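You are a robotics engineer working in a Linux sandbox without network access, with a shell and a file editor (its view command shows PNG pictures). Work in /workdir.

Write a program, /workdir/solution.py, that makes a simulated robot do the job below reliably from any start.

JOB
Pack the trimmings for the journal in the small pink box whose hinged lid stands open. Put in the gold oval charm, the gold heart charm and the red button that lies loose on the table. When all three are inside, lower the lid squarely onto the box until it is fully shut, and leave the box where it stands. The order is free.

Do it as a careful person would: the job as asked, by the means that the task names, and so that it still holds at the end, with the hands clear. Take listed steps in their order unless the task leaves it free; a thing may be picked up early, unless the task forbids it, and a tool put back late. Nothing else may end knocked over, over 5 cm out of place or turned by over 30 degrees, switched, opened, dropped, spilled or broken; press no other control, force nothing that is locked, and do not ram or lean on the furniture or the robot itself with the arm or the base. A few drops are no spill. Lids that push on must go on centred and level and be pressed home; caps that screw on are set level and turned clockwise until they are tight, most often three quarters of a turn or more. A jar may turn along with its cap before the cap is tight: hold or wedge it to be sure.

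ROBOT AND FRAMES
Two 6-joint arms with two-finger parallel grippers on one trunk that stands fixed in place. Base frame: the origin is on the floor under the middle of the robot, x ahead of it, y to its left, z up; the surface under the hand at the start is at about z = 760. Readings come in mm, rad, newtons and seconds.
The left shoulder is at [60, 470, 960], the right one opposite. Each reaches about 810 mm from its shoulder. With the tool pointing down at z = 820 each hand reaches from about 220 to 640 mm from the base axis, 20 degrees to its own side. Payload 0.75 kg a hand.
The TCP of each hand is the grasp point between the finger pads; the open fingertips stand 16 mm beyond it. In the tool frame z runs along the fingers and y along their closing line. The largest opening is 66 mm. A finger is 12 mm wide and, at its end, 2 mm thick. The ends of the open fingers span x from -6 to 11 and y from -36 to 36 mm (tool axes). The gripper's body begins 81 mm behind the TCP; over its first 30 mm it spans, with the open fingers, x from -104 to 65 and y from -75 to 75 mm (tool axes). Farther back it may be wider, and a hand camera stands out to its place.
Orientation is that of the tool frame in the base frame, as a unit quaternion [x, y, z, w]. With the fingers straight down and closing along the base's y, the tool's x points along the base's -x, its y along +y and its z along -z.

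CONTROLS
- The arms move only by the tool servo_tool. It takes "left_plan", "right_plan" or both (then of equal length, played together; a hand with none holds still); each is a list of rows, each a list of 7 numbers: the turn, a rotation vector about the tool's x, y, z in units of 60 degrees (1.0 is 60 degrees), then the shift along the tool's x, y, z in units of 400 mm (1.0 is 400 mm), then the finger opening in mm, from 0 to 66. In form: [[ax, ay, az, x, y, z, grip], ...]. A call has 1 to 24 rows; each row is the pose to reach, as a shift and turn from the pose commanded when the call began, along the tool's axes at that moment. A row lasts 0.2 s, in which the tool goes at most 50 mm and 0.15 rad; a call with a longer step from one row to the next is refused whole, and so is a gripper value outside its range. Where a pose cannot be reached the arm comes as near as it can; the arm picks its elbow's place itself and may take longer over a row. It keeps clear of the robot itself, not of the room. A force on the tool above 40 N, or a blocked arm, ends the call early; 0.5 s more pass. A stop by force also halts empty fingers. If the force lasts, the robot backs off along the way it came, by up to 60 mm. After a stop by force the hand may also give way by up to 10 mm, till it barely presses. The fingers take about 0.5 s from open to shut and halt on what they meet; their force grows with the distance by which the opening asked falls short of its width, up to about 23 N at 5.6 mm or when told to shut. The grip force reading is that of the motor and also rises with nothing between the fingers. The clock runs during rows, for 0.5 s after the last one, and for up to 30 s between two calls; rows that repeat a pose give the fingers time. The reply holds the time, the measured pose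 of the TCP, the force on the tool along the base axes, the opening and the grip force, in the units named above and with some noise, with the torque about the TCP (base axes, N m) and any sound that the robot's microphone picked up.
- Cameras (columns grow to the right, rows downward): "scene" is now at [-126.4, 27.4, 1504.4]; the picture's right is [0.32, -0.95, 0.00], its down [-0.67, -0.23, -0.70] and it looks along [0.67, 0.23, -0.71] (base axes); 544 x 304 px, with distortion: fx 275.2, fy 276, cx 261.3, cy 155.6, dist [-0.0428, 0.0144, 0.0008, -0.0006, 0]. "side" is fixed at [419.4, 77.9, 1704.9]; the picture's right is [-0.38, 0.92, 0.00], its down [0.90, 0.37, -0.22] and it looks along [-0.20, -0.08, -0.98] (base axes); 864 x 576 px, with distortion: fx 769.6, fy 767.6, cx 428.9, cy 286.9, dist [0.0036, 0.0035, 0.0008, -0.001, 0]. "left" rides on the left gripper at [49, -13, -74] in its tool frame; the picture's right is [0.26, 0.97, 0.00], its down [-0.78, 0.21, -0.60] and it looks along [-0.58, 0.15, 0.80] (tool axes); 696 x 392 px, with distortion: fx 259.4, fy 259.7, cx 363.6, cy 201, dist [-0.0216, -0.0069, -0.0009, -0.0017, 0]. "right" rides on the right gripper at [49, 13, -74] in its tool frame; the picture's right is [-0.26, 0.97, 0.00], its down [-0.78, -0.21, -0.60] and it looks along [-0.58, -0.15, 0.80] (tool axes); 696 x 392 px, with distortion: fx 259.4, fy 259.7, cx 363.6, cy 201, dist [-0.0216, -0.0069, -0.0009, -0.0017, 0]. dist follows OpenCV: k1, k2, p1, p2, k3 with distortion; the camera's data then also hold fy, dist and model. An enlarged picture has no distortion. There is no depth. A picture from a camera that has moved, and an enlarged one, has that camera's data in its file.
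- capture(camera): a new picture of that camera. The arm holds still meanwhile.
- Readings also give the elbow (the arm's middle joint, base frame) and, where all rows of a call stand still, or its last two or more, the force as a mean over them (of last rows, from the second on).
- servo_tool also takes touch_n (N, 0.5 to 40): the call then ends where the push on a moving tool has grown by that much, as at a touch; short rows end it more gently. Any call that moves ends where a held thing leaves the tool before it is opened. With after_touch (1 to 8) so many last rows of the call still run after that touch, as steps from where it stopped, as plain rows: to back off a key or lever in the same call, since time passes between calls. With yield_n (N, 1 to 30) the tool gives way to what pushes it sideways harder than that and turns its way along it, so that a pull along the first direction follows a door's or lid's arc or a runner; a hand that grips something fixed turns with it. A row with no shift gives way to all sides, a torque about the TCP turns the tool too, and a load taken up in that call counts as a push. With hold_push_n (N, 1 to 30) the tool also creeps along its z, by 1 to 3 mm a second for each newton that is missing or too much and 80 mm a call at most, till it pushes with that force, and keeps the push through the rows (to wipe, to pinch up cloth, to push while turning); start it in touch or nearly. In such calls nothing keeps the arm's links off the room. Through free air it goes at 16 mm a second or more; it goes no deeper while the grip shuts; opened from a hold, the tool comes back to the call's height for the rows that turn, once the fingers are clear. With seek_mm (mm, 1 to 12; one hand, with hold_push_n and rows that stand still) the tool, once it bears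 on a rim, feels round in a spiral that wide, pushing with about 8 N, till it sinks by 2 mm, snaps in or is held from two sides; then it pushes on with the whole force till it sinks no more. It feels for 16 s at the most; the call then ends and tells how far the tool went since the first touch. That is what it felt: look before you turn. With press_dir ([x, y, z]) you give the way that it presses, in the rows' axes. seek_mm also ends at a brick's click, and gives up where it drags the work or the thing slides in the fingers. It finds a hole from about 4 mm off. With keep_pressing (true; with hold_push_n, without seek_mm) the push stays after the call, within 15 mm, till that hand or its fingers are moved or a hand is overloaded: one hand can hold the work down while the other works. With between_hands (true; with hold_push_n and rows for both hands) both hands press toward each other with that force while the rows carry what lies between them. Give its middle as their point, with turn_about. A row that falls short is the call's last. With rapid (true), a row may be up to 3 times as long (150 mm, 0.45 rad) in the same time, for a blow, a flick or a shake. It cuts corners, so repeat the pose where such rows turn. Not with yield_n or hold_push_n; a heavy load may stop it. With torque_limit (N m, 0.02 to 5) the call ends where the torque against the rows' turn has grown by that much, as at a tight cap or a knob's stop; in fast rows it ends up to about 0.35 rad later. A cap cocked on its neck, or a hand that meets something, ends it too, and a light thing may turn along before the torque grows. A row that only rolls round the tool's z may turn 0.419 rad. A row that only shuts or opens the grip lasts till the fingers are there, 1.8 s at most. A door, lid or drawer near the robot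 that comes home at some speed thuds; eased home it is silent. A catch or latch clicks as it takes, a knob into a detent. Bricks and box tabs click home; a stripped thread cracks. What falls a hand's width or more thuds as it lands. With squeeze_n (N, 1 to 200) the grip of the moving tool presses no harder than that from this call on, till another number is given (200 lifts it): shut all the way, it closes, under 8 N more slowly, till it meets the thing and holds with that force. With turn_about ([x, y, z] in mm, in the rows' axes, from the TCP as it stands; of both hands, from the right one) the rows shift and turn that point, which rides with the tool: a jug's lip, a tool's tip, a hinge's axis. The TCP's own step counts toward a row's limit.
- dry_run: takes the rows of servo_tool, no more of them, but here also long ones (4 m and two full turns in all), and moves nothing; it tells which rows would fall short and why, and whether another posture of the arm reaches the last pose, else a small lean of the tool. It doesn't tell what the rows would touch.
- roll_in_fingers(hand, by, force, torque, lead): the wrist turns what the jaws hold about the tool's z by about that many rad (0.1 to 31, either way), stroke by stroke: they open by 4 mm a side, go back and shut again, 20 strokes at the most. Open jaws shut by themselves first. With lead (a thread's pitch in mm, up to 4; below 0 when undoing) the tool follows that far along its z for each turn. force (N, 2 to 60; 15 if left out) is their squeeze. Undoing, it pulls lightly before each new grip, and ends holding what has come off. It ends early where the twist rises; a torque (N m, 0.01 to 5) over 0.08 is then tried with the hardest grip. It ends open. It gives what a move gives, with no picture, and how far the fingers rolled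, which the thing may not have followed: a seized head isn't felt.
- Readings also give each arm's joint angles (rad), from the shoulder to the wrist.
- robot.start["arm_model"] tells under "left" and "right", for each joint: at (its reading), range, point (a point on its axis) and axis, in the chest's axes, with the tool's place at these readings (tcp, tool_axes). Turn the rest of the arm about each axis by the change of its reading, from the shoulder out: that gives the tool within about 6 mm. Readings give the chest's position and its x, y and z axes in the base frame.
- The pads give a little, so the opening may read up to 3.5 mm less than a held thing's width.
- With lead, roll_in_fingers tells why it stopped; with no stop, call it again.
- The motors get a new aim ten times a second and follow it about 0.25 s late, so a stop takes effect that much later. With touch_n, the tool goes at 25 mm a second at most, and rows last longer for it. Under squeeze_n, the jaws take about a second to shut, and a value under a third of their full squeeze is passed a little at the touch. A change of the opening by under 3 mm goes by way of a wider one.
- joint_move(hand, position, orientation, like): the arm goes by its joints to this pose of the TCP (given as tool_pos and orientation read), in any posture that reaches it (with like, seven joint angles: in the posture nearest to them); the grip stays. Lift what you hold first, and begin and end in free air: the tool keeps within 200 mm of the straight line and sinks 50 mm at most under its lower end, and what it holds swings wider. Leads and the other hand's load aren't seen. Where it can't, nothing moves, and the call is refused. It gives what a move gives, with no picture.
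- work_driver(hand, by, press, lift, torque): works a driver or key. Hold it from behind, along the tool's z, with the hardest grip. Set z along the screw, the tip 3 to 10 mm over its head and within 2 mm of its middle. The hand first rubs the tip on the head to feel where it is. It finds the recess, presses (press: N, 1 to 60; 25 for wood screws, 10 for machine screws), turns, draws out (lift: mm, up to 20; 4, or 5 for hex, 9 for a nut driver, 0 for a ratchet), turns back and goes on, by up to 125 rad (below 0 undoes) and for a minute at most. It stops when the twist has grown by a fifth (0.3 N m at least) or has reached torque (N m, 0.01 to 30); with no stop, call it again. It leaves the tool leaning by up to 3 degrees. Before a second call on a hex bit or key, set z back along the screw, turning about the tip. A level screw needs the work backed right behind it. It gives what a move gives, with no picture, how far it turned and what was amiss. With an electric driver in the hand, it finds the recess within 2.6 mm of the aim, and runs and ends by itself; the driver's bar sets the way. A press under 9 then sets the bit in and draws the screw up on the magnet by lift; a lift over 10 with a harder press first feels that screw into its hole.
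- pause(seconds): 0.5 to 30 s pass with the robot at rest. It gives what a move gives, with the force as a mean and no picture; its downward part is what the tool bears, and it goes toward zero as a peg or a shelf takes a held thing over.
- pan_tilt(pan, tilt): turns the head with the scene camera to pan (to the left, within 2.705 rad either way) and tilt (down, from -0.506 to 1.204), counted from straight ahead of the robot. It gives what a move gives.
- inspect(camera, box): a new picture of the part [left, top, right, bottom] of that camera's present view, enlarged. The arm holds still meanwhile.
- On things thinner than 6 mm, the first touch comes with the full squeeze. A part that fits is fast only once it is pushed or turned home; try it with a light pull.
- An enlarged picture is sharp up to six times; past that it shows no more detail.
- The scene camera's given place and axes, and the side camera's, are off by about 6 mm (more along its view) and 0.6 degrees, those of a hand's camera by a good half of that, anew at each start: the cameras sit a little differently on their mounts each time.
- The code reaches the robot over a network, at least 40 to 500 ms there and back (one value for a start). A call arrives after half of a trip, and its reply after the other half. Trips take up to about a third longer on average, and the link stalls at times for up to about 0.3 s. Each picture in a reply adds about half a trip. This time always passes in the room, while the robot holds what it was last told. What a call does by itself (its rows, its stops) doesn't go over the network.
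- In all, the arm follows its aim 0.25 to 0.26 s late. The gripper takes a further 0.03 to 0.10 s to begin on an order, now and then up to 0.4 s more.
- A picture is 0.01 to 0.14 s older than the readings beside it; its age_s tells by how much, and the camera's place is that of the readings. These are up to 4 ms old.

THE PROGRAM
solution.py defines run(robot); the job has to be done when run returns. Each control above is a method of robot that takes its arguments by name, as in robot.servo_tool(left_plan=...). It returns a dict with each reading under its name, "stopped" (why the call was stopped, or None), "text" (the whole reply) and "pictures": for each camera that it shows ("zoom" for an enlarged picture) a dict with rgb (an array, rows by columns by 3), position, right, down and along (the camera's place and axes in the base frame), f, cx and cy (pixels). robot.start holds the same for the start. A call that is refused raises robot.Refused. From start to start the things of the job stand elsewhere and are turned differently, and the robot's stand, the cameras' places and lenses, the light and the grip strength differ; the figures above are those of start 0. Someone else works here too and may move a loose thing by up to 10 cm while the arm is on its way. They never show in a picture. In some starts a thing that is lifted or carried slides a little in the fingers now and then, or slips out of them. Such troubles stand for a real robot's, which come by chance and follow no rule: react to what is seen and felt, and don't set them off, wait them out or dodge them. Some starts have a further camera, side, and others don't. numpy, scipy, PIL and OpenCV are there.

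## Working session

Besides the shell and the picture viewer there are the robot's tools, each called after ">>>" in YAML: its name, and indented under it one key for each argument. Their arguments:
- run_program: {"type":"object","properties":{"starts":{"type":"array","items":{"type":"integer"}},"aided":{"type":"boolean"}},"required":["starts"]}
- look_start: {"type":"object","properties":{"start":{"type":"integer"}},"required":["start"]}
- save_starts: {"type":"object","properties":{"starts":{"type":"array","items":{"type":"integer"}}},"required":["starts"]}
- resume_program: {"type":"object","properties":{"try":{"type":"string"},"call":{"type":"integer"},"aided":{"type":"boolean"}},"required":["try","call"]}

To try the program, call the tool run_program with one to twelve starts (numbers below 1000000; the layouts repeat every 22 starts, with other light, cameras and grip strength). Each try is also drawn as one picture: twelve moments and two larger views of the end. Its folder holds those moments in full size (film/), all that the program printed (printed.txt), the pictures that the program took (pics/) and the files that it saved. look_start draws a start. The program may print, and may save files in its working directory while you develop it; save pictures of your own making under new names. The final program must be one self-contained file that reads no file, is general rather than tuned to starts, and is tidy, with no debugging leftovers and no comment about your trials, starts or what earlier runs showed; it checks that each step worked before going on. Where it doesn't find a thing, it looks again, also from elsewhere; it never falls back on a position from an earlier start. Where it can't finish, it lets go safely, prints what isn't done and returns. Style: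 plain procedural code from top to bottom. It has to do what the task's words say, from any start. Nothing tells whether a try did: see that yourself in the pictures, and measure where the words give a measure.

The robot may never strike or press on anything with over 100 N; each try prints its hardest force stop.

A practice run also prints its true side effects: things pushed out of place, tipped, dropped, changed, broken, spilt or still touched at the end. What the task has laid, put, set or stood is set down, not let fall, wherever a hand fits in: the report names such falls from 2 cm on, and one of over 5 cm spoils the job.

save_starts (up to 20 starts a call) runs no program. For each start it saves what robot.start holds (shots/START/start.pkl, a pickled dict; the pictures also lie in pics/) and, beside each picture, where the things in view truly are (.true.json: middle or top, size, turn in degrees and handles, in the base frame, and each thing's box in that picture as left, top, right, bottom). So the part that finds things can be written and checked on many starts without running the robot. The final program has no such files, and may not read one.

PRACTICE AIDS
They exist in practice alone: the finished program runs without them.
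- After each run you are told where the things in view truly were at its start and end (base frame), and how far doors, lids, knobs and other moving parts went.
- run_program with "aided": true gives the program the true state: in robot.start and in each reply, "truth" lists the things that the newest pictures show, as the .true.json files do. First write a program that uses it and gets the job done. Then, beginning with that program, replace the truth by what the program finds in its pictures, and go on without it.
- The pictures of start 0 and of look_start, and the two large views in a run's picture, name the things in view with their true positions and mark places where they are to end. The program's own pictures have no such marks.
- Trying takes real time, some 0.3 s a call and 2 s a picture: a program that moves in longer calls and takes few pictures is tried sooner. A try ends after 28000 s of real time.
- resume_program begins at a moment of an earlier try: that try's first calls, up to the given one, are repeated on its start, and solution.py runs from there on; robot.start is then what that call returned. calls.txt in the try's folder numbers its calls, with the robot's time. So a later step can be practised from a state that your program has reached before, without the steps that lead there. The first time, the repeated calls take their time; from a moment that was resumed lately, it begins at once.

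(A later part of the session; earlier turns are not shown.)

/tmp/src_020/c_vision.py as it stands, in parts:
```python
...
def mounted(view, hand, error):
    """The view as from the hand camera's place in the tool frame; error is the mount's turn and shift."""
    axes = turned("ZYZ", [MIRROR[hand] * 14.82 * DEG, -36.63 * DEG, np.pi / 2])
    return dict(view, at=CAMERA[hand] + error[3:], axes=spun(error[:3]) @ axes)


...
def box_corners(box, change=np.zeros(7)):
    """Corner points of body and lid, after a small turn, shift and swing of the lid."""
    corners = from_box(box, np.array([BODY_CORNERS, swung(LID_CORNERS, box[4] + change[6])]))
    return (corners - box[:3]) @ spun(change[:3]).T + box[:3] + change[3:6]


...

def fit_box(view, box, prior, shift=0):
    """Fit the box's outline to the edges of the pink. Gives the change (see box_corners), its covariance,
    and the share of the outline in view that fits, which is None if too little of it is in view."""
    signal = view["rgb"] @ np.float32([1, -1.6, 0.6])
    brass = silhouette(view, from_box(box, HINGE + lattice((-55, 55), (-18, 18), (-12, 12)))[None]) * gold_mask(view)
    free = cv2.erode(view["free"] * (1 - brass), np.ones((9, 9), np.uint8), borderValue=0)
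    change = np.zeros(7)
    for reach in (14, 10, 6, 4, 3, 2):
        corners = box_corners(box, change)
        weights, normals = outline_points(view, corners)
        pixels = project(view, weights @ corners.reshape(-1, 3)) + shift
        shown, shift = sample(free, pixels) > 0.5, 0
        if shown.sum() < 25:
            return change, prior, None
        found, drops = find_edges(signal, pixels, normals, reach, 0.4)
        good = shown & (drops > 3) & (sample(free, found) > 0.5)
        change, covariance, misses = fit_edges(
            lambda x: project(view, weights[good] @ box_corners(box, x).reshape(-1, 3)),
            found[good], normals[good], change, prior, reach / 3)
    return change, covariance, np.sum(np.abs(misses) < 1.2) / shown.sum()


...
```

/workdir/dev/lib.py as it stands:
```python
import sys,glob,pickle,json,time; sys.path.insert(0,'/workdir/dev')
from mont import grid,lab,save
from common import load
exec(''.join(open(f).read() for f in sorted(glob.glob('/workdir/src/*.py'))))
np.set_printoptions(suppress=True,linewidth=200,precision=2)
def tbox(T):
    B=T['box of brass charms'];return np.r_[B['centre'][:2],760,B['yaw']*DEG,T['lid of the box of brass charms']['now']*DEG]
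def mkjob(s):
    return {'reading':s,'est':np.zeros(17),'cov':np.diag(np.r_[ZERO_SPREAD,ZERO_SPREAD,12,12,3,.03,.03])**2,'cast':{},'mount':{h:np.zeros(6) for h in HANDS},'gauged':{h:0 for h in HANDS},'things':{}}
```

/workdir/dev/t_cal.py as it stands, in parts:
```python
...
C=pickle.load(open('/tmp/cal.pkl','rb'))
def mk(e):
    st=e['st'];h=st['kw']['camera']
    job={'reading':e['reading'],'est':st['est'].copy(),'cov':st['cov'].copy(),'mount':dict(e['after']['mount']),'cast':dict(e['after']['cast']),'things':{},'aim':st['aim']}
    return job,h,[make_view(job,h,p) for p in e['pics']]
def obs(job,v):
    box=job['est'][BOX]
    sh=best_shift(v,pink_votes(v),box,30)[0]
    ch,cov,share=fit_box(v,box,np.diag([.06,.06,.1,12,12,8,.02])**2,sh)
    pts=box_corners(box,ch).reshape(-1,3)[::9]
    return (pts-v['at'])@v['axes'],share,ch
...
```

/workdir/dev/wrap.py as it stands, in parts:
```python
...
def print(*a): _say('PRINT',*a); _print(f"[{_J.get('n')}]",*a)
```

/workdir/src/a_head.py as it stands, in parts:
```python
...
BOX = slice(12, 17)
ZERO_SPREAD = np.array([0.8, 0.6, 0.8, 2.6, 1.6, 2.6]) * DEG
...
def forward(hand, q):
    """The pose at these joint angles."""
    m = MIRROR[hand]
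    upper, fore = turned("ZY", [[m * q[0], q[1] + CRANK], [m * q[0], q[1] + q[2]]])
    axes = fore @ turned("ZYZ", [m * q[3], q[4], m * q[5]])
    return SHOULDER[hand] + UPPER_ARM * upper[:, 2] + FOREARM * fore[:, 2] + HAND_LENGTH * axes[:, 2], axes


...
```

```bash
cd /workdir; cat src/e_steps.py
```

```text
# ---------------------------------------------------------------- looking

def fixed_cameras(job):
    return [camera for camera in ("scene", "side") if camera in job["robot"].start["pictures"]]


def overviews(job):
    """Views of the desk from the fixed cameras; later ones have the arms and the head turned other ways."""
    for outward, swing in ((55, 0), (85, 35), (85, -35)):
        for hand in HANDS:
            park(job, hand, outward * DEG)
        dx, dy, dz = job["est"][BOX][:3] - job["robot"].start["pictures"]["scene"]["position"]
        job["reading"] = job["robot"].pan_tilt(pan=float(np.arctan2(dy, dx) + swing * DEG),
                                               tilt=float(min(np.arctan2(-dz, np.hypot(dx, dy)), 1.2)))
        for camera in fixed_cameras(job):
            yield snap(job, camera)


def pink_places(view):
    """Places on the table under pink patches of about the box's size within reach, the nearest first."""
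    places = []
    mask = cv2.morphologyEx(np.uint8(pink_mask(view)), cv2.MORPH_CLOSE, np.ones((3, 3), np.uint8))
    mask = cv2.morphologyEx(mask, cv2.MORPH_OPEN, np.ones((5, 5), np.uint8))
    for contour in cv2.findContours(mask, cv2.RETR_EXTERNAL, cv2.CHAIN_APPROX_NONE)[0]:
        outline = on_plane(view, contour, TABLE + 40) - 40 * UP
        middle = outline.mean(axis=0)
        if 3000 < cv2.contourArea(np.float32(outline[:, :2])) < 45000:
            places.append((min(length(middle - SHOULDER[hand]) for hand in HANDS), middle))
    return [place for distance, place in sorted(places, key=lambda entry: entry[0]) if distance < 850]


def bare_places(view, box):
    """Places round the box where this view shows nothing but the plain table."""
    places = []
    for place in np.vstack([ring(box[:3], 115, 12), ring(box[:3], 150, 12)]):
        pixels = project(view, np.vstack([ring(place, radius, radius) for radius in (6, 14, 22, 30, 38)]))
        grey = sample(view["rgb"][..., 1], pixels)
        tint = np.hypot(sample(view["redness"], pixels), sample(view["yellowness"], pixels))
        if grey.max() < 1.8 * grey.min() and tint.max() < 0.25:
            places.append(place)
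    return places


def find_box(job):
    for view in overviews(job):
        for place in pink_places(view)[:4]:
            close = zoom(job, view, place, 230)
            for angles in ([LID_OPEN], [0, 30 * DEG, 80 * DEG]) if close else ():
                score, box = search_box(close, place, angles)
                if score > 0.55:
                    job["est"][BOX] = np.r_[box[:2], job["est"][BOX][2], box[3:]]
                    job["cov"][BOX, BOX] += np.diag([10, 10, 0, 0.03, 0.05]) ** 2
                    job["things"] = spot_things(job, close) | job["things"]
                    job["bare"] = bare_places(close, box)
                    job["access"] = access_costs(job)
                    return
    raise Setback("the pink box is not to be seen")


def lose_box(job):
    job["access"], job["gauged"] = None, set()
    job["things"] = {name: thing for name, thing in job["things"].items() if name not in job["packed"]}
    raise Setback("the box is not as it was seen before")


def note_things(job, view):
    """Remember the trimmings in a view, unless they are known to lie elsewhere, and return them all."""
    seen = spot_things(job, view)
    for name, thing in seen.items():
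        if length(thing["at"] - job["things"].get(name, thing)["at"]) < 35:
            job["things"][name] = thing
    return seen


def track_box(job, view):
    """Refine the estimates by what a hand view shows of the box, and notice if it has been moved."""
    before = job["est"][BOX].copy()
    if gauge(job, view) is not False:
        return
    if gauge(job, view, loose=True):
        if length(box_corners(job["est"][BOX]) - box_corners(before)).max() > 15:
            lose_box(job)
    elif pink_share(view, box_corners(before)) < 0.8:
        lose_box(job)


def look(job, hand):
    """Take a hand picture, keep track of the box by it, and return the trimmings seen."""
    view = snap(job, hand)
    track_box(job, view)
    return note_things(job, view)


def go_to_see(job, hand, points, unlike=()):
    cost, pose = plan_look(job, hand, points, unlike)
    if cost > TOO_TIGHT:
        raise Setback(f"the {hand} hand cannot get a view")
    travel(job, hand, pose, 66)
    return snap(job, hand)


def box_marks(box):
    """Points to have in view for a good look at the box: on its floor, beside its rim and beside its lid's edge."""
    corners = np.vstack([lattice((-66, 66), (-50, 40), [38]), swung(lattice((-66, 66), [-56], [38]), box[4])])
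    return np.vstack([floor_spots(box), from_box(box, corners)])


def view_box(job, hand, unlike=()):
    """Look at the box from above and make sure of its place and of the lid's angle; returns the trimmings seen."""
    view = go_to_see(job, hand, box_marks(job["est"][BOX]), unlike)
    angle = lid_angle(view, job["est"][BOX])
    swung_on = abs(angle - job["est"][BOX][4]) > 12 * DEG
    if swung_on:
        job["est"][BOX][4] = angle
    if not (gauge(job, view, loose=swung_on) or gauge(job, view, loose=True)):
        lose_box(job)
    return note_things(job, view)


def bring_in(job, hand):
    """Get the other arm out of the way. Where the box is new to a hand, measure its camera's mount and gauge it."""
    park(job, OTHER[hand])
    if hand in job["gauged"]:
        return
    views = []
    for _ in range(4):
        views.append(go_to_see(job, hand, box_marks(job["est"][BOX]), [view["joints"] for view in views]))
    job["mount"][hand] = fit_mount(views, hand)
    fits = 0
    for view in views:
        place_camera(job, view)
        fits += bool(gauge(job, view, loose=not fits))
    if fits < 2:
        lose_box(job)
    job["gauged"].add(hand)
    for view in views:
        place_camera(job, view)
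        note_things(job, view)


def scan(job):
    """Look the desk over, a view at a time: with the fixed cameras, then with the hands in and round the box."""
    box = job["est"][BOX].copy()
    yield
    for camera, place in product(fixed_cameras(job), [box[:3], *ring(box[:3], 200, 6)]):
        for hand in HANDS:
            park(job, hand)
        close = zoom(job, snap(job, camera), place, 170)
        if close:
            yield note_things(job, close)
    near = from_box(box, np.array([(0, 0, WALL), (0, 85, 0), (110, 0, 0), (0, -90, 0), (-110, 0, 0)]))
    for place in [*near, *ring(box[:3], 220)]:
        able = [hand for hand in HANDS if job["access"][hand] < np.inf]
        hand = min(able or HANDS, key=lambda hand: length(place - SHOULDER[hand]))
        if plan_look(job, hand, ring(place, 30))[0] < TOO_TIGHT:
            bring_in(job, hand)
            yield note_things(job, go_to_see(job, hand, ring(place, 30)))


def locate(job, name):
    """Find a trimming and confirm it from close above. Gives the hand that did so, which is the one to take it."""
    for _ in scan(job):
        postures = []
        while name in job["things"] and len(postures) < 3:
            hand = choose_hand(job, job["things"][name])
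            bring_in(job, hand)
            place = job["things"].pop(name)["at"]
            view = go_to_see(job, hand, ring(place, 22), postures)
            postures.append(view["joints"])
            track_box(job, view)
            if name in note_things(job, view) and length(job["things"][name]["at"] - place) < 25:
                job["litter"] = litter_edges(job, view, place)
                return hand
    return None


def sight(job, hand, name):
    """Look at a trimming again on the way down to it."""
    before = job["things"][name]
    thing = job["things"][name] = look(job, hand).get(name, before)
    if thing is before or length(thing["at"] - before["at"]) > 12:
        raise Setback(f"the {name} is not where it was seen")
    return thing


# ---------------------------------------------------------------- the steps

def slide_out(job, hand, name, axes, shift):
    """Put the fingertips on a trimming that lies awkwardly, a little behind its middle, and draw it into the open."""
    thing = sight(job, hand, name)
    top = grasp_pose(job, thing, axes)[0] + THICK * UP - 3 * shift / length(shift)
    set_grip(job, hand, TIPS_TOGETHER)
    for height in (9, 3):
        home_in(job, hand, backed((top, axes), height))
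    touch_down(job, hand)
    job["things"][name] = dict(thing, at=thing["at"] + shift)
    at = pose_now(job, hand)[0]
    path = straight((at - 5 * UP, axes), (at + shift - UP, axes), 5)
    for k in range(0, len(path), 4):
        follow(job, hand, path[k:k + 4])
    rise(job, hand, 40)


def pinch_up(job, hand, name, axes):
    for height in (8, 3):
        home_in(job, hand, backed(grasp_pose(job, sight(job, hand, name), axes), height))
    touch_down(job, hand)
    thing = sight(job, hand, name)
    aside, off_centre, _ = (grasp_pose(job, thing, axes)[0] - pose_now(job, hand)[0]) * [1, 1, 0] @ axes
    if abs(aside) > 4 or abs(off_centre) > 8:
        raise Setback(f"the fingers came down beside the {name}")
    set_grip(job, hand, 0)
    if not holds_thing(job, hand):
        job["misses"].append(thing["at"])
        raise Setback(f"the fingers missed the {name}")
    job["load"] = {"hand": hand, "name": name, "thing": job["things"].pop(name), "rim": ring(0, 14) @ axes + TIP}
    rise(job, hand, OVER_TABLE)


def pick_up(job, name):
    hand = locate(job, name)
    if not hand:
        raise Setback(f"the {name} is not to be seen")
    thing = job["things"][name]
    if over_floor(job["est"][BOX], thing["at"]):
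        job["packed"].add(name)
        return
    cost, axes, opening, shift = plan_fetch(job, hand, thing)
    angle = better_lid_angle(job, thing, cost)
    if angle:
        swing_lid(job, angle)
        return
    if not cost < TOO_TIGHT + onward_cost(job, hand):
        raise Setback(f"there is no room to get at the {name}")
    travel(job, hand, backed(grasp_pose(job, thing, axes), 70), opening)
    glide(job, hand, backed(grasp_pose(job, sight(job, hand, name), axes), 28), 8)
    if shift is None:
        pinch_up(job, hand, name, axes)
    else:
        slide_out(job, hand, name, axes, shift)


def check_load(job):
    """If the held trimming is gone, it is first sought under the hand."""
    load = job["load"]
    if not holds_thing(job, load["hand"]):
        below = np.r_[tip_of(pose_now(job, load["hand"]))[:2], job["est"][BOX][2]]
        job["things"][load["name"]], job["load"] = dict(load["thing"], at=below), None
        raise Setback(f"the {load['name']} slipped out of the fingers")


def put_down(job):
    """Set the held trimming down in the box; or on the table, if it goes in much better with the other hand or once
    the lid is wide open again."""
    check_load(job)
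    hand, name, rim = job["load"]["hand"], job["load"]["name"], job["load"]["rim"]
    box, opening = job["est"][BOX].copy(), round(job["reading"][hand + "_grip_width"]) + 9
    cost, goal = plan_drop(job, hand, rim, opening, floor_spots(box))
    taker = min(HANDS, key=job["access"].get)
    if cost > RELAY_COST + job["access"][taker] and (taker != hand or lid_is_tipped(job)):
        spots = relay_spots(with_lid(job, LID_OPEN), taker)
        if spots:
            cost, goal = min((cost, goal), plan_drop(job, hand, rim, opening, spots), key=lambda plan: plan[0])
    if cost > TOO_TIGHT:
        raise Setback(f"there is no room to set the {name} down")
    entry = backed(goal, OVER_RIM - WALL)
    path = plan_carry(job, hand, entry, rim)
    if not path:
        travel(job, hand, entry)
    for k in range(0, len(path), 6):
        follow(job, hand, path[k:k + 6])
        check_load(job)
    look(job, hand)
    for height in (24, 10, 1):
        glide(job, hand, backed(rebased(goal, box, job["est"][BOX]), height), 6)
        check_load(job)
    place = tip_of(pose_now(job, hand))
    set_grip(job, hand, opening)
    job["things"][name], job["load"] = dict(job["load"]["thing"], at=place), None
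    rise(job, hand, 70)
    set_grip(job, hand, 66)
    look(job, hand)
    if over_floor(job["est"][BOX], job["things"][name]["at"]):
        job["packed"].add(name)


def check_contents(job, hand):
    """See every trimming in the box. One that does not show there may lie under another; it must not lie outside."""
    unseen, postures = set(TRIMMINGS), []
    while unseen and len(postures) < 3:
        seen = view_box(job, hand, postures)
        postures.append(joints(job, hand))
        unseen -= {name for name in seen if over_floor(job["est"][BOX], seen[name]["at"])}
    job["things"] = {name: thing for name, thing in job["things"].items() if name not in unseen}
    for _ in scan(job):
        if unseen <= set(job["things"]):
            break
    for name in sorted(unseen & set(job["things"])):
        if locate(job, name) and not over_floor(job["est"][BOX], job["things"][name]["at"]):
            job["packed"].discard(name)
            raise Setback(f"the {name} is not in the box")


def ready_for_lid(job):
    """Bring in the hand that best reaches the lid. Gives that hand and its settings for lowering the lid."""
    cost, settings, hand = min((plan_lid(job, hand) + (hand,) for hand in HANDS), key=lambda plan: plan[0])
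    if cost > TOO_TIGHT:
        raise Setback("neither hand reaches the lid")
    bring_in(job, hand)
    return hand, settings


def lead_lid(job, hand, settings, angle):
    """Take the lid's edge loosely between the fingers and lead it to an angle. Near the rim the hand draws off
    early if the lid is heard to be down, or if a finger bears on the box, which could tip it."""
    for height in (50, 24, 0):
        if job["est"][BOX][4] < LID_FALLS:
            raise Setback("the lid no longer stands open")
        stages = lid_stages(job["est"][BOX][4], angle, *settings[:2])
        poses = list(zip(*lid_poses(job["est"][BOX], stages, *settings[2:])))
        openings = 4 * np.round(stages[:, 3] / 4)
        if height == 50:
            travel(job, hand, backed(poses[0], height), openings[0])
        else:
            glide(job, hand, backed(poses[0], height), 8)
        look(job, hand)
    for k in range(1, len(poses), 4):
        follow(job, hand, poses[k:k + 4], openings[k:k + 4])
        if stages[k, 0] < 15 * DEG and ("thud" in job["reading"]["text"] or upward_force(job, hand) > 7.5):
            at, axes = pose_now(job, hand)
            glide(job, hand, (at + box_axes(job["est"][BOX]) @ [0, -15, 2], axes), 3)
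            return


def swing_lid(job, angle):
    """Lead the lid to an angle at which its hinge holds it up, aiming a little lower to stay off its stop."""
    hand, settings = ready_for_lid(job)
    lead_lid(job, hand, settings, angle - 2 * DEG)
    view_box(job, hand)
    if abs(job["est"][BOX][4] - angle) > 10 * DEG:
        raise Setback("the lid did not follow the fingers")


def press_lid(job, hand, settings):
    """Push a lid that has stayed ajar down with the fingertips, till they feel it bear on the box."""
    box = job["est"][BOX]
    axes = lid_poses(box, lid_stages(LID_OPEN, 0, *settings[:2]), *settings[2:])[1][-1]
    poses = [tip_at(from_box(box, swung(np.array([settings[4], -20, LID[1, 2] + 5]), angle)), axes)
             for angle in np.linspace(box[4] + 15 * DEG, 0, 10)]
    travel(job, hand, poses[0], TIPS_TOGETHER)
    follow(job, hand, poses)
    touch_down(job, hand)


def shut_lid(job):
    hand, settings = ready_for_lid(job)
    view_box(job, hand)
    if job["est"][BOX][4] > LID_FALLS:
        check_contents(job, hand)
        bring_in(job, hand)
        lead_lid(job, hand, settings, 0)
    else:
        press_lid(job, hand, settings)
    view_box(job, hand)
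    view_box(job, hand, [joints(job, hand)])
    job["shut"] = job["est"][BOX][4] < LID_SHUT
    if not job["shut"]:
        raise Setback("the lid is not shut")


def get_clear(job):
    """Set down whatever is held, open the fingers and lift both hands out of the way."""
    if job["load"]:
        hand, job["load"] = job["load"]["hand"], None
        pose = pose_now(job, hand)
        skin = gripper_points(32)
        for drop in np.arange(0, height_of(job, pose) - WALL, 2):
            if clearance(job["est"][BOX], backed(pose, -2), skin) > 2:
                pose = backed(pose, -2)
        glide(job, hand, pose, 6)
    for hand in HANDS:
        if job["grip"][hand] == 0:
            set_grip(job, hand, max(job["reading"][hand + "_grip_width"], 10) + 9)
        rise(job, hand, SAFE_HEIGHT)


def next_task(job, setbacks):
    """The name of the trimming to pack next, or "lid", or None once nothing is left that can be done."""
    if job["load"]:
        tasks = [job["load"]["name"]]
    else:
        tasks = [name for name in TRIMMINGS if name not in job["packed"]] or ["lid"] * (not job["shut"])
    return min((task for task in tasks if setbacks.count(task) < MOST_SETBACKS),
               key=lambda task: setbacks.count(task) // 3, default=None)


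def work_on(job, task):
    if not (job["load"] and job["access"]):
        get_clear(job)
    if not job["access"]:
        find_box(job)
    if task == "lid":
        shut_lid(job)
    elif job["est"][BOX][4] < LID_FALLS:
        lose_box(job)
    else:
        for _ in range(7):
            if not job["load"]:
                pick_up(job, task)
            if job["load"]:
                put_down(job)
            if task in job["packed"]:
                return
        raise Setback(f"the {task} is not in the box yet")


def new_job(robot):
    """All that the program knows and keeps track of."""
    job = {"robot": robot, "reading": robot.start,
           "aim": {}, "grip": {}, "way": {},  # per hand: commanded pose and opening, each joint's last direction
           "cast": {}, "mount": {}, "lens": {},  # per camera: colour cast, mount error, view from the tool
           "gauged": set(), "access": None,  # the hands that have measured the box, their costs of getting into it
           "things": {}, "bare": [], "litter": np.zeros((0, 3)),  # trimmings seen, free and cluttered places
           "failed": {}, "misses": [],  # postures and places at which something went wrong
           "load": None, "packed": set(), "shut": False}
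    for hand in HANDS:
        job["aim"][hand], job["grip"][hand] = read_pose(job, hand), 66
        job["way"][hand], job["mount"][hand], job["failed"][hand] = np.zeros(6), np.zeros(6), []
        lens = job["lens"][hand] = mounted(bare_view(robot.start["pictures"][hand]), hand, np.zeros(6))
        lens["free"] = cv2.erode(free_of_fingers(lens, 66), np.ones((21, 21)), borderValue=0)
    x, y, _ = (job["aim"]["left"][0] + job["aim"]["right"][0]) / 2
    job["est"] = np.r_[np.zeros(12), x + 50, y, TABLE, 0, LID_OPEN]
    job["cov"] = np.diag(np.r_[ZERO_SPREAD, ZERO_SPREAD, 1, 1, 2, 0.01, 0.01]) ** 2
    return job


def run(robot):
    job, setbacks = new_job(robot), []
    while task := next_task(job, setbacks):
        try:
            work_on(job, task)
        except (Setback, robot.Refused) as trouble:
            print("Setback:", trouble)
            setbacks.append(task)
            for hand in HANDS:
                job["failed"][hand].append(joints(job, hand))
    try:
        get_clear(job)
        for hand in HANDS:
            park(job, hand)
    except (Setback, robot.Refused) as trouble:
        print("The hands may not be clear:", trouble)
    undone = [f"the {name} is not in the box" for name in TRIMMINGS if name not in job["packed"]]
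    undone += [] if job["shut"] else ["the lid is not shut"]
    print("Not done: " + ", ".join(undone) if undone else "The trimmings are in the box and its lid is shut.")
```

```bash
cd /workdir; cat dev/t_cal.py dev/col_cal.py dev/showfit.py dev/ed.py dev/wrap.py; ls /tmp/*.pkl; nproc
```

```text
import lib
from lib import *
from scipy.optimize import least_squares
C=pickle.load(open('/tmp/cal.pkl','rb'))
def mk(e):
    st=e['st'];h=st['kw']['camera']
    job={'reading':e['reading'],'est':st['est'].copy(),'cov':st['cov'].copy(),'mount':dict(e['after']['mount']),'cast':dict(e['after']['cast']),'things':{},'aim':st['aim']}
    return job,h,[make_view(job,h,p) for p in e['pics']]
def obs(job,v):
    box=job['est'][BOX]
    sh=best_shift(v,pink_votes(v),box,30)[0]
    ch,cov,share=fit_box(v,box,np.diag([.06,.06,.1,12,12,8,.02])**2,sh)
    pts=box_corners(box,ch).reshape(-1,3)[::9]
    return (pts-v['at'])@v['axes'],share,ch
if __name__=='__main__':
  for e in C:
    if not any(a in e['run'] for a in sys.argv[1:]): continue
    job,h,V=mk(e); O=[obs(job,v) for v in V]
    print(e['run'],h,[round(o[1] or 0,2) for o in O])
    for v,o in zip(V,O): print('  q',v['joints'],'ch',o[2]*[57.3,57.3,57.3,1,1,1,57.3])
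    def res(x,free):
        r=[x[:6]/ZERO_SPREAD,x[11:]/free,[(x[8]-760)/2]]
        for v,o in zip(V,O):
            at,ax=forward(h,v['joints']+x[:6]); m=mounted(v,h,job['mount'][h]+x[11:])
            p=(box_corners(x[6:11]).reshape(-1,3)[::9]-at-ax@m['at'])@(ax@m['axes'])
            r.append((p-o[0]).ravel()/2)
        return np.concatenate(r)
    for free in (np.ones(6)*1e-4,np.r_[[.03]*3,[5]*3]):
        s=least_squares(res,np.r_[np.zeros(6),job['est'][BOX],np.zeros(6)],args=(free,),x_scale='jac')
        print('  rms %.2f'%np.sqrt(np.mean((2*s.fun[13:])**2)),s.x[:6]/DEG,s.x[6:11]*[1,1,1,57.3,57.3],s.x[11:14]/DEG,s.x[14:])
from lp import *
import os
out=pickle.load(open('/tmp/cal.pkl','rb')) if os.path.exists('/tmp/cal.pkl') else []
have={e['run'] for e in out}
for d in sorted(glob.glob('/workdir/runs/0*_start*')):
    if d.split('/')[-1] in have or int(d.split('/')[-1][:3])<18: continue
    try: L=pickle.load(open(d+'/log.pkl','rb'))
    except Exception as e: continue
    ns=[n for n,(k,w,r,st) in enumerate(L) if r.get('pictures') and 'bring_in' in w and 'camera' in st['kw']]
    for i in range(0,len(ns)-3,4):
        g=ns[i:i+4]; n=g[-1]
        last=[x[2] for x in L[:n+1] if 'left_tool_pos' in x[2]][-1]
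        out.append(dict(run=d.split('/')[-1],n=n,st=L[n][3],after=L[n+1][3],pics=[list(L[m][2]['pictures'].values())[0] for m in g],reading={a:b for a,b in last.items() if a not in('pictures','truth')},truth=L[n][2].get('truth')))
for e in out:
    h=e['st']['kw']['camera']; m=e['after']['mount'][h]
    print(e['run'][-8:],h[0],m[:3]/DEG,m[3:],e['after']['est'][ZEROS[h]]/DEG)
pickle.dump(out,open('/tmp/cal.pkl','wb'))
import lib
from t_cal import *
rec=[];rec2=[]
_f=lib.fit_edges
def fe(locate,found,normals,x,prior,noise):
    r=_f(locate,found,normals,x,prior,noise); rec.append((found,r[2])); return r
lib.fit_edges=fe
_g=lib.find_edges
def ge(s,px,n,reach,ratio):
    r=_g(s,px,n,reach,ratio); rec2.append((px,r,s)); return r
lib.find_edges=ge
ims=[]
for a in sys.argv[1:]:
    run,i,k=a.split(',')
    e=[e for e in C if run in e['run']][int(i)]; job,h,V=mk(e); v=V[int(k)]; o=obs(job,v)
    c=np.clip(rec[-1][0].mean(axis=0),[170,125],[696-170,392-125]).astype(int)-[170,125]
    for src in (e['pics'][int(k)]['rgb'],np.repeat(np.uint8(np.clip(rec2[-1][2]*5+50,0,255))[...,None],3,2)):
        im=cv2.resize(src[c[1]:c[1]+250,c[0]:c[0]+340],None,fx=2,fy=2)
        for q in rec2[-1][0]: cv2.circle(im,tuple(np.int32(np.clip((q-c)*2+1,-5000,5000))),1,(0,0,255),-1)
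        for q,m in zip(*rec[-1]): cv2.circle(im,tuple(np.int32((q-c)*2+1)),1,(0,255,0) if abs(m)<.6 else (255,0,0),-1)
        ims.append(lab(im,a+' age %.2f'%e['pics'][int(k)].get('age_s',-1)))
save('/workdir/dev/m.png',grid(ims,2))
def sub(f,a,b):
    f='/workdir/src/'+f
    s=open(f).read(); assert s.count(a)==1,(f,a,s.count(a)); open(f,'w').write(s.replace(a,b))
def fn(f,name,text):
    """replace a top-level function"""
    import re
    f='/workdir/src/'+f
    s=open(f).read(); i=s.index('def '+name+'('); m=re.search(r'\n\n\n(?=\S)',s[i:]); j=i+m.end() if m else len(s)
    text=text.strip('\n')
    open(f,'w').write((s[:i]+(text+'\n\n\n' if text else '')+s[j:]).rstrip('\n')+'\n')


# ================= DEV WRAPPER
import copy as _cp, pickle as _pk, traceback as _tb, sys as _sys, time as _time
_LOG=[]; _TXT=[]; _J={}
np.set_printoptions(suppress=True,linewidth=220,precision=1)
def _say(*a): _TXT.append(f"[{_J.get('n',0)}] "+' '.join(str(x) for x in a))
def _where(): return '>'.join(f.name for f in _tb.extract_stack() if f.name in globals() and not f.name.startswith('_') and f.name not in('run','work_on','command','follow','main'))
class _Rob:
    def __init__(s,r): s.r=r; s.start=r.start; s.Refused=r.Refused
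    def __getattr__(s,k):
        def call(**kw):
            r=getattr(s.r,k)(**kw); _J['n']=_J.get('n',0)+1; job=_J['job']
            if r.get('truth'): _J['T'].update({t['name']:t for t in r['truth']})
            _LOG.append((k,_where(),r,{'est':job['est'].copy(),'cov':job['cov'].copy(),'mount':dict(job['mount']),'aim':dict(job['aim']),'cast':dict(job['cast']),'things':dict(job['things']),'kw':kw,'n':_J['n'],'more':_cp.deepcopy({k:v for k,v in job.items() if k not in ('robot','reading','lens','est','cov','mount','aim','cast','things')})}))
            if r.get('stopped') or 'reach' in r['text'] or 'heard' in r: _say('TEXT',r.get('stopped'),r.get('heard'),r['text'][:120].split('\n')[0])
            return r
        return call
def _spy(name,after):
    f=globals()[name]
    def g(*a,**k):
        t=_time.time(); r=f(*a,**k); _J['dt']=_time.time()-t; after(r,*a,**k); return r
    globals()[name]=g
def _lean(a): return round(np.degrees(np.arccos(np.clip(-a[2,2],-1,1))))
def _a_follow(r,job,hand,poses,grips=None):
    p=pose_now(job,hand);R=job['reading']
    _say(_where(),hand[0],len(poses),'tip(box)',to_box(job['est'][BOX],tip_of(p)),'err',tip_of(p)-tip_of(poses[-1]),'dq',(joints(job,hand)-inverse(hand,poses[-1]))*1000,'F',R[hand+'_force'],'g',R[hand+'_grip_width'],'clr %.0f'%clearance(job['est'][BOX],p,gripper_points(round(R[hand+'_grip_width']))),('lid %s'%_J['T'].get('lid of the box of brass charms',{}).get('now')) if _J['T'] else '')
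def _a_small(r,job,hand,*a):
    p=pose_now(job,hand);R=job['reading']
    _say(_where(),hand[0],a,'tip(box)',to_box(job['est'][BOX],tip_of(p)),'F',R[hand+'_force'],'g',R[hand+'_grip_width'],R[hand+'_finger_force'])
_spy('follow',_a_follow);_spy('nudge',_a_small);_spy('set_grip',_a_small)
_spy('new_job',lambda r,*a:_J.update(job=r))
_spy('fit_box',lambda r,*a,**k:_J.update(share=r[2]))
_spy('gauge',lambda r,job,view,**k:_say('   gauge',k,r,'share',_J['share'] and round(_J['share'],2),job['est'][BOX]*[1,1,1,57.3,57.3],job['est'][ZEROS[view['camera']]]*57.3))
_spy('search_box',lambda r,*a:_say('   search_box %.2f'%r[0],r[1]*[1,1,1,57.3,57.3],'%.1fs'%_J['dt']))
_spy('spot_things',lambda r,job,view:_say('   seen',view['camera'],*[f"{n[:4]} {t['at'][:2]} {t['sizes']} m{t['misfit']:.1f};" for n,t in r.items()]))
_spy('plan_pick',lambda r,job,hand,*a,**k:_say('   plan_pick',hand,'%.1f'%r[0],_lean(r[1]),r[2],k,'litter',litter_near(job,a[0]['at'],30)) if 'relay' not in _where() and 'plan_slide' not in _where() else 0)
_spy('better_lid_angle',lambda r,*a:_say('   lid_angle',r,'cost %.1f'%a[2],'%.1fs'%_J['dt']))
_spy('plan_slide',lambda r,*a:_say('   plan_slide','%.1f'%r[0],_lean(r[1]),r[3],a[1],'%.1fs'%_J['dt']))
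_spy('plan_drop',lambda r,job,hand,*a:_say('   plan_drop',hand,'%.1f'%r[0],_lean(r[1][1]),to_box(job['est'][BOX],tip_of(r[1])),'%.1fs'%_J['dt']))
_spy('plan_carry',lambda r,*a:_say('   plan_carry',len(r),'%.1fs'%_J['dt']))
_spy('plan_lid',lambda r,job,hand:_say('   plan_lid',hand,'%.1f'%r[0],r[1]*[57.3,57.3,57.3,57.3,1]))
_run=run
def run(robot):
    _J['T']={t['name']:t for t in robot.start.get('truth') or []}
    _LOG.append(('start','',robot.start,{}))
    try: _run(_Rob(robot))
    finally:
        _pk.dump(_LOG,open('log.pkl','wb')); open('trace.txt','w').write('\n'.join(_TXT)+'\n')
_print=print
def print(*a): _say('PRINT',*a); _print(f"[{_J.get('n')}]",*a)
/tmp/cal.pkl
/tmp/vb.pkl
2
```

View /workdir/dev/m.png

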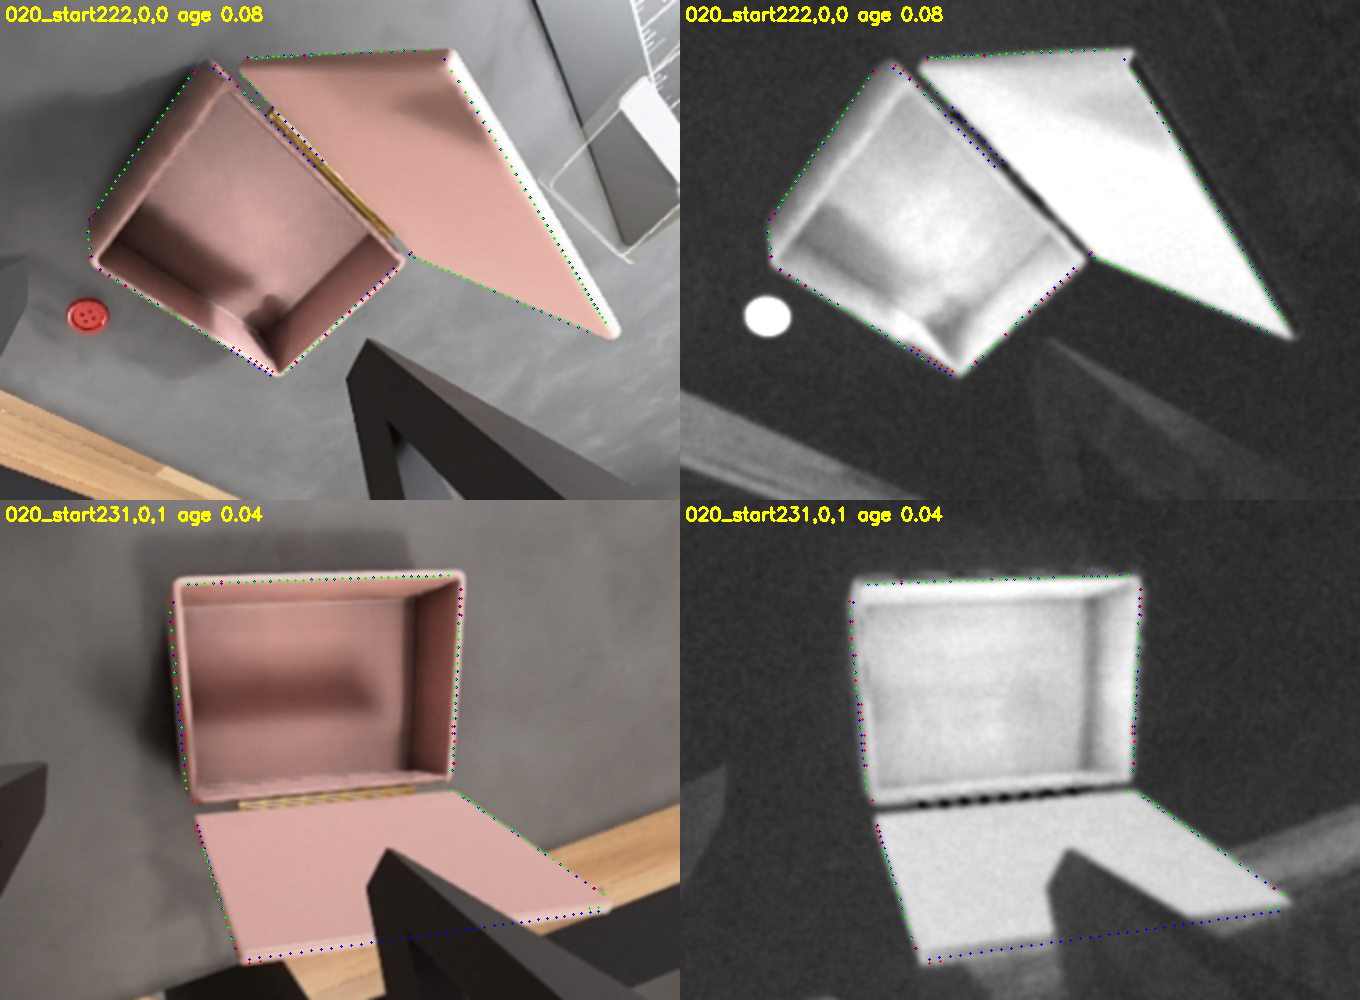

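```bash
cd /workdir/dev; cat lib.py t_vb2.py t_g.py summ.py; OMP_NUM_THREADS=1 python t_cal.py 222 231
```

```text
import sys,glob,pickle,json,time; sys.path.insert(0,'/workdir/dev')
from mont import grid,lab,save
from common import load
exec(''.join(open(f).read() for f in sorted(glob.glob('/workdir/src/*.py'))))
np.set_printoptions(suppress=True,linewidth=200,precision=2)
def tbox(T):
    B=T['box of brass charms'];return np.r_[B['centre'][:2],760,B['yaw']*DEG,T['lid of the box of brass charms']['now']*DEG]
def mkjob(s):
    return {'reading':s,'est':np.zeros(17),'cov':np.diag(np.r_[ZERO_SPREAD,ZERO_SPREAD,12,12,3,.03,.03])**2,'cast':{},'mount':{h:np.zeros(6) for h in HANDS},'gauged':{h:0 for h in HANDS},'things':{}}
import lib
from t_vb import *
shares=[]
_f=lib.fit_box
def fb(*a):
    r=_f(*a); shares.append(r[2]); return r
lib.fit_box=fb
R=[]
for e in V:
    job,v=mk(e); tb=truth(e)
    if e['run']=='019_start120' and 264<e['n']<700: continue
    a0=job['est'][BOX][4]
    angle = lid_angle(v, job["est"][BOX])
    sw = abs(angle - a0) > 12 * DEG
    if sw: job['est'][BOX][4]=angle
    ok=gauge(job,v,loose=sw) or gauge(job,v,loose=True)
    d=job['est'][BOX]-tb; d[3]=(d[3]+np.pi)%(2*np.pi)-np.pi; d[3:]/=DEG
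    R.append((shares[-1] or 0,abs(d[4])))
    if not ok or shares[-1]<0.85 or abs(d[4])>2: print(e['run'],e['n'],round(a0/DEG),round(angle/DEG),round(tb[4]/DEG),ok,np.round(shares[-1],2),d)
print(np.mean(R,axis=0))
import lib
from lp import *
shares=[]
_f=lib.fit_box
def fb(*a):
    r=_f(*a); shares.append(r[2]); return r
lib.fit_box=fb
for d in sorted(glob.glob('/workdir/runs/'+sys.argv[1]+'*')):
    L=pickle.load(open(d+'/log.pkl','rb')); out=[];S=[]
    for n,(k,w,r,st) in enumerate(L[:-1]):
        if r.get('pictures') and st.get('kw',{}).get('camera') in HANDS and 'bring_in' not in w and 'view_box' not in w and 'scan' not in w:
            job,v,p=replay(L,n); ok=gauge(job,v); new=L[n+1][3]['est']
            h=v['camera']
            tip=lambda e: to_box(e[BOX],tip_of(forward(h,v['joints']+e[ZEROS[h]])))
            dd=length(tip(job['est'])-tip(new))
            if ok: S.append(shares[-1])
            if ok is False or dd>1.0: out.append((n,ok,shares[-1] and round(float(shares[-1]),2),round(float(dd),1)))
    print(d[-8:],len(S),np.round(np.mean(S),2),np.round(min(S),2),out)
import sys,glob,re
for d in sorted(glob.glob(f'/workdir/runs/{sys.argv[1]}*')):
    t=open(d+'/trace.txt').read().split('\n')
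    clr=[(int(m[1]),l) for l in t if (m:=re.search(r'clr (-?\d+)',l)) and 'lead_lid' not in l and 'shut_lid>view_box' not in l]
    g=[l for l in t if ' gauge' in l]
    c=min(clr)
    print(d.split('_')[-1],'search',[l.split()[2] for l in t if 'search_box' in l],'gauge F',[l.split()[0] for l in g if '} False' in l],'minclr',c[0],' '.join(c[1].split()[:2]),'sounds',[(l.split()[0],l.split()[3]) for l in t if 'TEXT' in l],'lid',re.findall(r'(-?[\d.]+) *\] \[',g[-1]),'scan',sum('scan' in l for l in t),'highcarry',sum('plan_carry 0' in l for l in t))
020_start222 left [np.float64(0.9), np.float64(0.95), np.float64(0.94), np.float64(0.97)]
  q [ 0.87  0.52  1.28  0.19  1.14 -1.79] ch [-2.22  5.93  0.92 -8.18  0.26  2.08 -2.22]
  q [ 1.05  0.53  1.25 -0.12  1.    1.65] ch [-1.37  3.45  1.41 -8.08  5.73  0.1   0.41]
  q [0.74 0.68 1.03 0.58 1.32 1.07] ch [-1.89  3.37  0.76 -6.56  0.77  9.69  0.36]
  q [ 1.25  0.35  1.72 -0.62  0.76 -0.39] ch [-1.26  3.15  2.26 -1.52 12.81 -4.83  0.24]
  rms 1.39 [-0.   -0.23  0.74 -2.71 -1.05 -0.62] [381.67 -30.61 758.83 273.77 105.16] [-0.  0. -0.] [ 0. -0. -0.]
  rms 1.17 [-0.   -0.29  0.78 -2.77 -1.28 -1.27] [382.26 -31.15 759.64 272.51 104.47] [-0.51  0.63  0.69] [-0.76 -1.14 -0.3 ]
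020_start222 left [np.float64(0.93), np.float64(0.96), np.float64(0.91), np.float64(0.99)]
  q [ 0.86  0.53  1.28  0.27  1.16 -1.76] ch [-0.21  1.13 -2.32 11.65 10.1   0.29 -1.98]
  q [ 1.04  0.53  1.26 -0.04  1.01  1.69] ch [ 0.3  -1.5  -1.89 15.63  9.44  6.46  0.62]
  q [0.73 0.67 1.04 0.66 1.33 1.11] ch [ 0.36 -1.69 -1.48 15.29 13.47  0.81  0.37]
  q [ 1.19  0.67  1.04 -0.17  1.36 -0.3 ] ch [-0.22 -1.48 -1.78 16.18  6.09  8.55  0.83]
  rms 1.33 [ 0.    0.32 -0.03 -2.7  -0.95 -0.73] [383.8  -33.01 758.67 273.8  104.92] [-0.  0. -0.] [ 0. -0.  0.]
  rms 1.06 [-0.    0.35 -0.23 -2.73 -1.11 -1.23] [385.19 -35.28 758.76 272.63 104.41] [-0.49  0.96  0.7 ] [-2.5  -0.89  0.82]
020_start222 right [np.float64(0.9), np.float64(0.9), np.float64(1.0), np.float64(0.98)]
  q [0.81 0.49 1.28 0.19 1.19 1.28] ch [-0.97 -0.14  2.04 -5.14 -4.41 -1.29  0.06]
  q [ 0.75  0.37  1.54  0.22  1.07 -1.96] ch [-0.31  1.65  2.44 -7.96 -1.18 -4.83 -2.2 ]
  q [ 1.13  0.64  1.04 -0.35  1.58 -1.5 ] ch [-0.48  0.33  1.76 -4.46 -0.5   3.2  -0.51]
  q [ 1.09  0.22  1.78 -0.54  0.73 -1.12] ch [-0.83  0.2   2.23 -3.98  0.42  0.72 -0.67]
  rms 1.19 [ 0.    0.12  0.22  1.38 -0.58  0.08] [372.78 -28.52 758.54 274.61 105.01] [-0.  0. -0.] [0. 0. 0.]
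  rms 1.02 [-0.   -0.01  0.38  1.34 -1.01 -0.47] [374.49 -27.49 757.75 275.38 104.24] [ 0.13  0.58 -0.27] [-1.07  0.47  1.26]
020_start231 left [np.float64(0.98), np.float64(0.84), np.float64(0.86), np.float64(0.92)]
  q [1.06 0.62 1.08 0.13 1.23 0.5 ] ch [0.08 1.77 3.14 1.99 1.31 2.34 1.09]
  q [ 1.1   0.43  1.44 -0.15  0.92 -2.45] ch [-2.52  1.93  2.17  1.61 -7.01  0.25 -0.24]
  q [0.95 0.41 1.47 0.4  0.84 2.82] ch [-0.72  2.    2.79 -0.07  0.28 -3.5  -1.94]
  q [ 1.21  0.59  1.14 -0.18  1.08  2.35] ch [-0.96  1.25  2.22 -1.35 -3.89  4.03  0.18]
  rms 1.74 [-0.    0.95 -1.52  1.03  1.47 -5.08] [341.   -80.72 759.42  75.16 104.55] [-0. -0. -0.] [-0.  0.  0.]
  rms 1.65 [-0.    0.59 -1.32  0.92  1.   -3.8 ] [343.43 -84.13 757.13  75.07 105.28] [ 0.2  -0.32  1.39] [1.03 2.37 6.09]
020_start231 left [np.float64(0.73), np.float64(0.9), np.float64(0.93), np.float64(0.82)]
  q [ 1.21  0.61  1.09 -0.28  1.34 -1.26] ch [-0.11  1.3  -2.91 -2.94 -6.33 -0.56  1.01]
  q [ 0.96  0.3   1.75  0.44  0.69 -1.31] ch [-0.69 -2.13 -2.75  1.93 -7.14  4.11 -1.08]
  q [ 1.21  0.57  1.16 -0.18  1.07  2.45] ch [ 0.58  0.54 -3.06  0.02 -5.68  3.73  0.41]
  q [0.81 0.63 1.15 0.57 1.21 1.74] ch [-1.19 -2.17 -2.43  1.89 -3.39 -3.99 -0.4 ]
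  rms 1.36 [ 0.   -0.15  0.16  1.45  1.64 -4.13] [334.88 -73.45 760.18  76.26 104.66] [0. 0. 0.] [-0. -0. -0.]
  rms 1.23 [-0.    0.29 -0.4   1.48  2.12 -2.49] [334.46 -72.38 761.67  76.82 104.16] [0.18 0.16 1.01] [-0.23  0.78 -3.44]
020_start231 right [np.float64(0.98), np.float64(1.0), np.float64(0.94), np.float64(0.8)]
  q [ 0.96  0.41  1.4  -0.01  1.35 -0.59] ch [-0.15 -1.08  3.21  9.85  3.32 -2.63 -1.18]
  q [ 1.13  0.34  1.53 -0.26  1.17  1.22] ch [-0.34 -1.31  3.64  9.71  3.91 -0.74 -1.65]
  q [ 1.06  0.11  1.89 -0.15  0.79 -2.49] ch [-0.79 -2.37  3.09  9.93  4.5  -0.17 -2.41]
  q [ 0.99  0.44  1.34 -0.    1.36 -2.68] ch [ 0.87  1.83  2.2   7.66  3.91 -4.42  1.01]
  rms 0.85 [ 0.   -0.37  0.38  0.69  0.47  1.88] [341.96 -72.16 759.74  77.05 105.34] [-0.  0. -0.] [ 0.  0. -0.]
  rms 0.77 [ 0.   -0.29  0.32  0.74  0.55  1.7 ] [341.53 -72.62 760.24  76.56 105.25] [-0.09  0.2   0.64] [-0.7   0.74 -1.21]
```

```bash
cd /workdir/dev; cp -r ../src /tmp/src_021; cat > t_cal2.py <<'E'
import lib,inspect
from t_cal import *
src=open('/workdir/src/c_vision.py').read(); i=src.index('def fit_box'); src=src[i:src.index('\n\n\n',i)]
def rms(e):
    job,h,V=e['mk']; O=[obs(job,v) for v in V]
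    def res(x):
        r=[x[:6]/ZERO_SPREAD,[(x[8]-760)/2]]
        for v,o in zip(V,O):
            at,ax=forward(h,v['joints']+x[:6]); m=mounted(v,h,job['mount'][h])
            p=(box_corners(x[6:11]).reshape(-1,3)[::9]-at-ax@m['at'])@(ax@m['axes'])
            r.append((p-o[0]).ravel()/2)
        return np.concatenate(r)
    s=least_squares(res,np.r_[np.zeros(6),job['est'][BOX]],x_scale='jac')
    return np.sqrt(np.mean((2*s.fun[7:])**2)),np.mean([o[1] or 0 for o in O]),s.x[8]
for e in C: e['mk']=mk(e)
import re
line=re.search(r'    signal = .*\n',src)[0]
for a in sys.argv[1:]:
    exec(src.replace(line,'    chroma = view["rgb"] @ np.float32([1, -1.6, 0.6]); G=np.float32(view["rgb"][...,1]); hat=lambda n: cv2.morphologyEx(G,cv2.MORPH_TOPHAT,cv2.getStructuringElement(cv2.MORPH_ELLIPSE,(n,n)))\n    signal = '+a+'\n'),lib.__dict__)
    import t_cal; t_cal.fit_box=lib.fit_box
    R=np.array([rms(e) for e in C])
    print(a,len(R),'rms mean %.2f med %.2f'%(R[:,0].mean(),np.median(R[:,0])),'share %.3f'%R[:,1].mean(),'z %.2f +- %.2f'%(R[:,2].mean(),R[:,2].std()),[(C[k]['run'][-3:],round(float(R[k,0]),1)) for k in np.argsort(-R[:,0])[:8]],flush=True)
E
export OMP_NUM_THREADS=1; (python t_cal2.py "chroma" "chroma+0.3*hat(11)" > /tmp/a.txt &  python t_cal2.py "chroma+0.5*hat(11)" "chroma+0.4*hat(15)" > /tmp/b.txt; wait); cat /tmp/a.txt /tmp/b.txt
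```

```text
chroma+0.5*hat(11) 73 rms mean 0.78 med 0.49 share 0.950 z 758.99 +- 1.87 [('120', 7.9), ('116', 2.6), ('229', 2.5), ('227', 2.1), ('231', 2.1), ('115', 1.8), ('121', 1.8), ('231', 1.7)]
chroma+0.4*hat(15) 73 rms mean 0.72 med 0.47 share 0.950 z 759.14 +- 1.69 [('120', 9.7), ('229', 2.4), ('121', 1.9), ('231', 1.7), ('115', 1.5), ('231', 1.4), ('101', 1.1), ('120', 1.0)]
```

```bash
cd /workdir/dev; sleep 20; cat /tmp/a.txt
```

```text
(no output)
```

```bash
cd /workdir/dev; free -m; export OMP_NUM_THREADS=1; time python t_cal2.py "chroma" "chroma+0.3*hat(11)"
```

```text
               total        used        free      shared  buff/cache   available
Mem:            3984         344        3626          13         236        3640
Swap:              0           0           0
chroma 73 rms mean 0.81 med 0.53 share 0.961 z 759.63 +- 1.60 [('120', 11.9), ('120', 2.8), ('231', 1.7), ('230', 1.4), ('222', 1.4), ('231', 1.4), ('222', 1.3), ('222', 1.2)]
chroma+0.3*hat(11) 73 rms mean 0.67 med 0.46 share 0.957 z 759.17 +- 2.15 [('120', 8.0), ('229', 2.2), ('231', 1.8), ('115', 1.8), ('231', 1.8), ('120', 1.6), ('121', 1.1), ('225', 0.8)]
real	0m49.482s
user	0m47.692s
sys	0m1.594s
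```

```bash
cd /workdir/dev; export OMP_NUM_THREADS=1; python showfit.py 231,0,2 231,1,0
```

```text
(no output)
```

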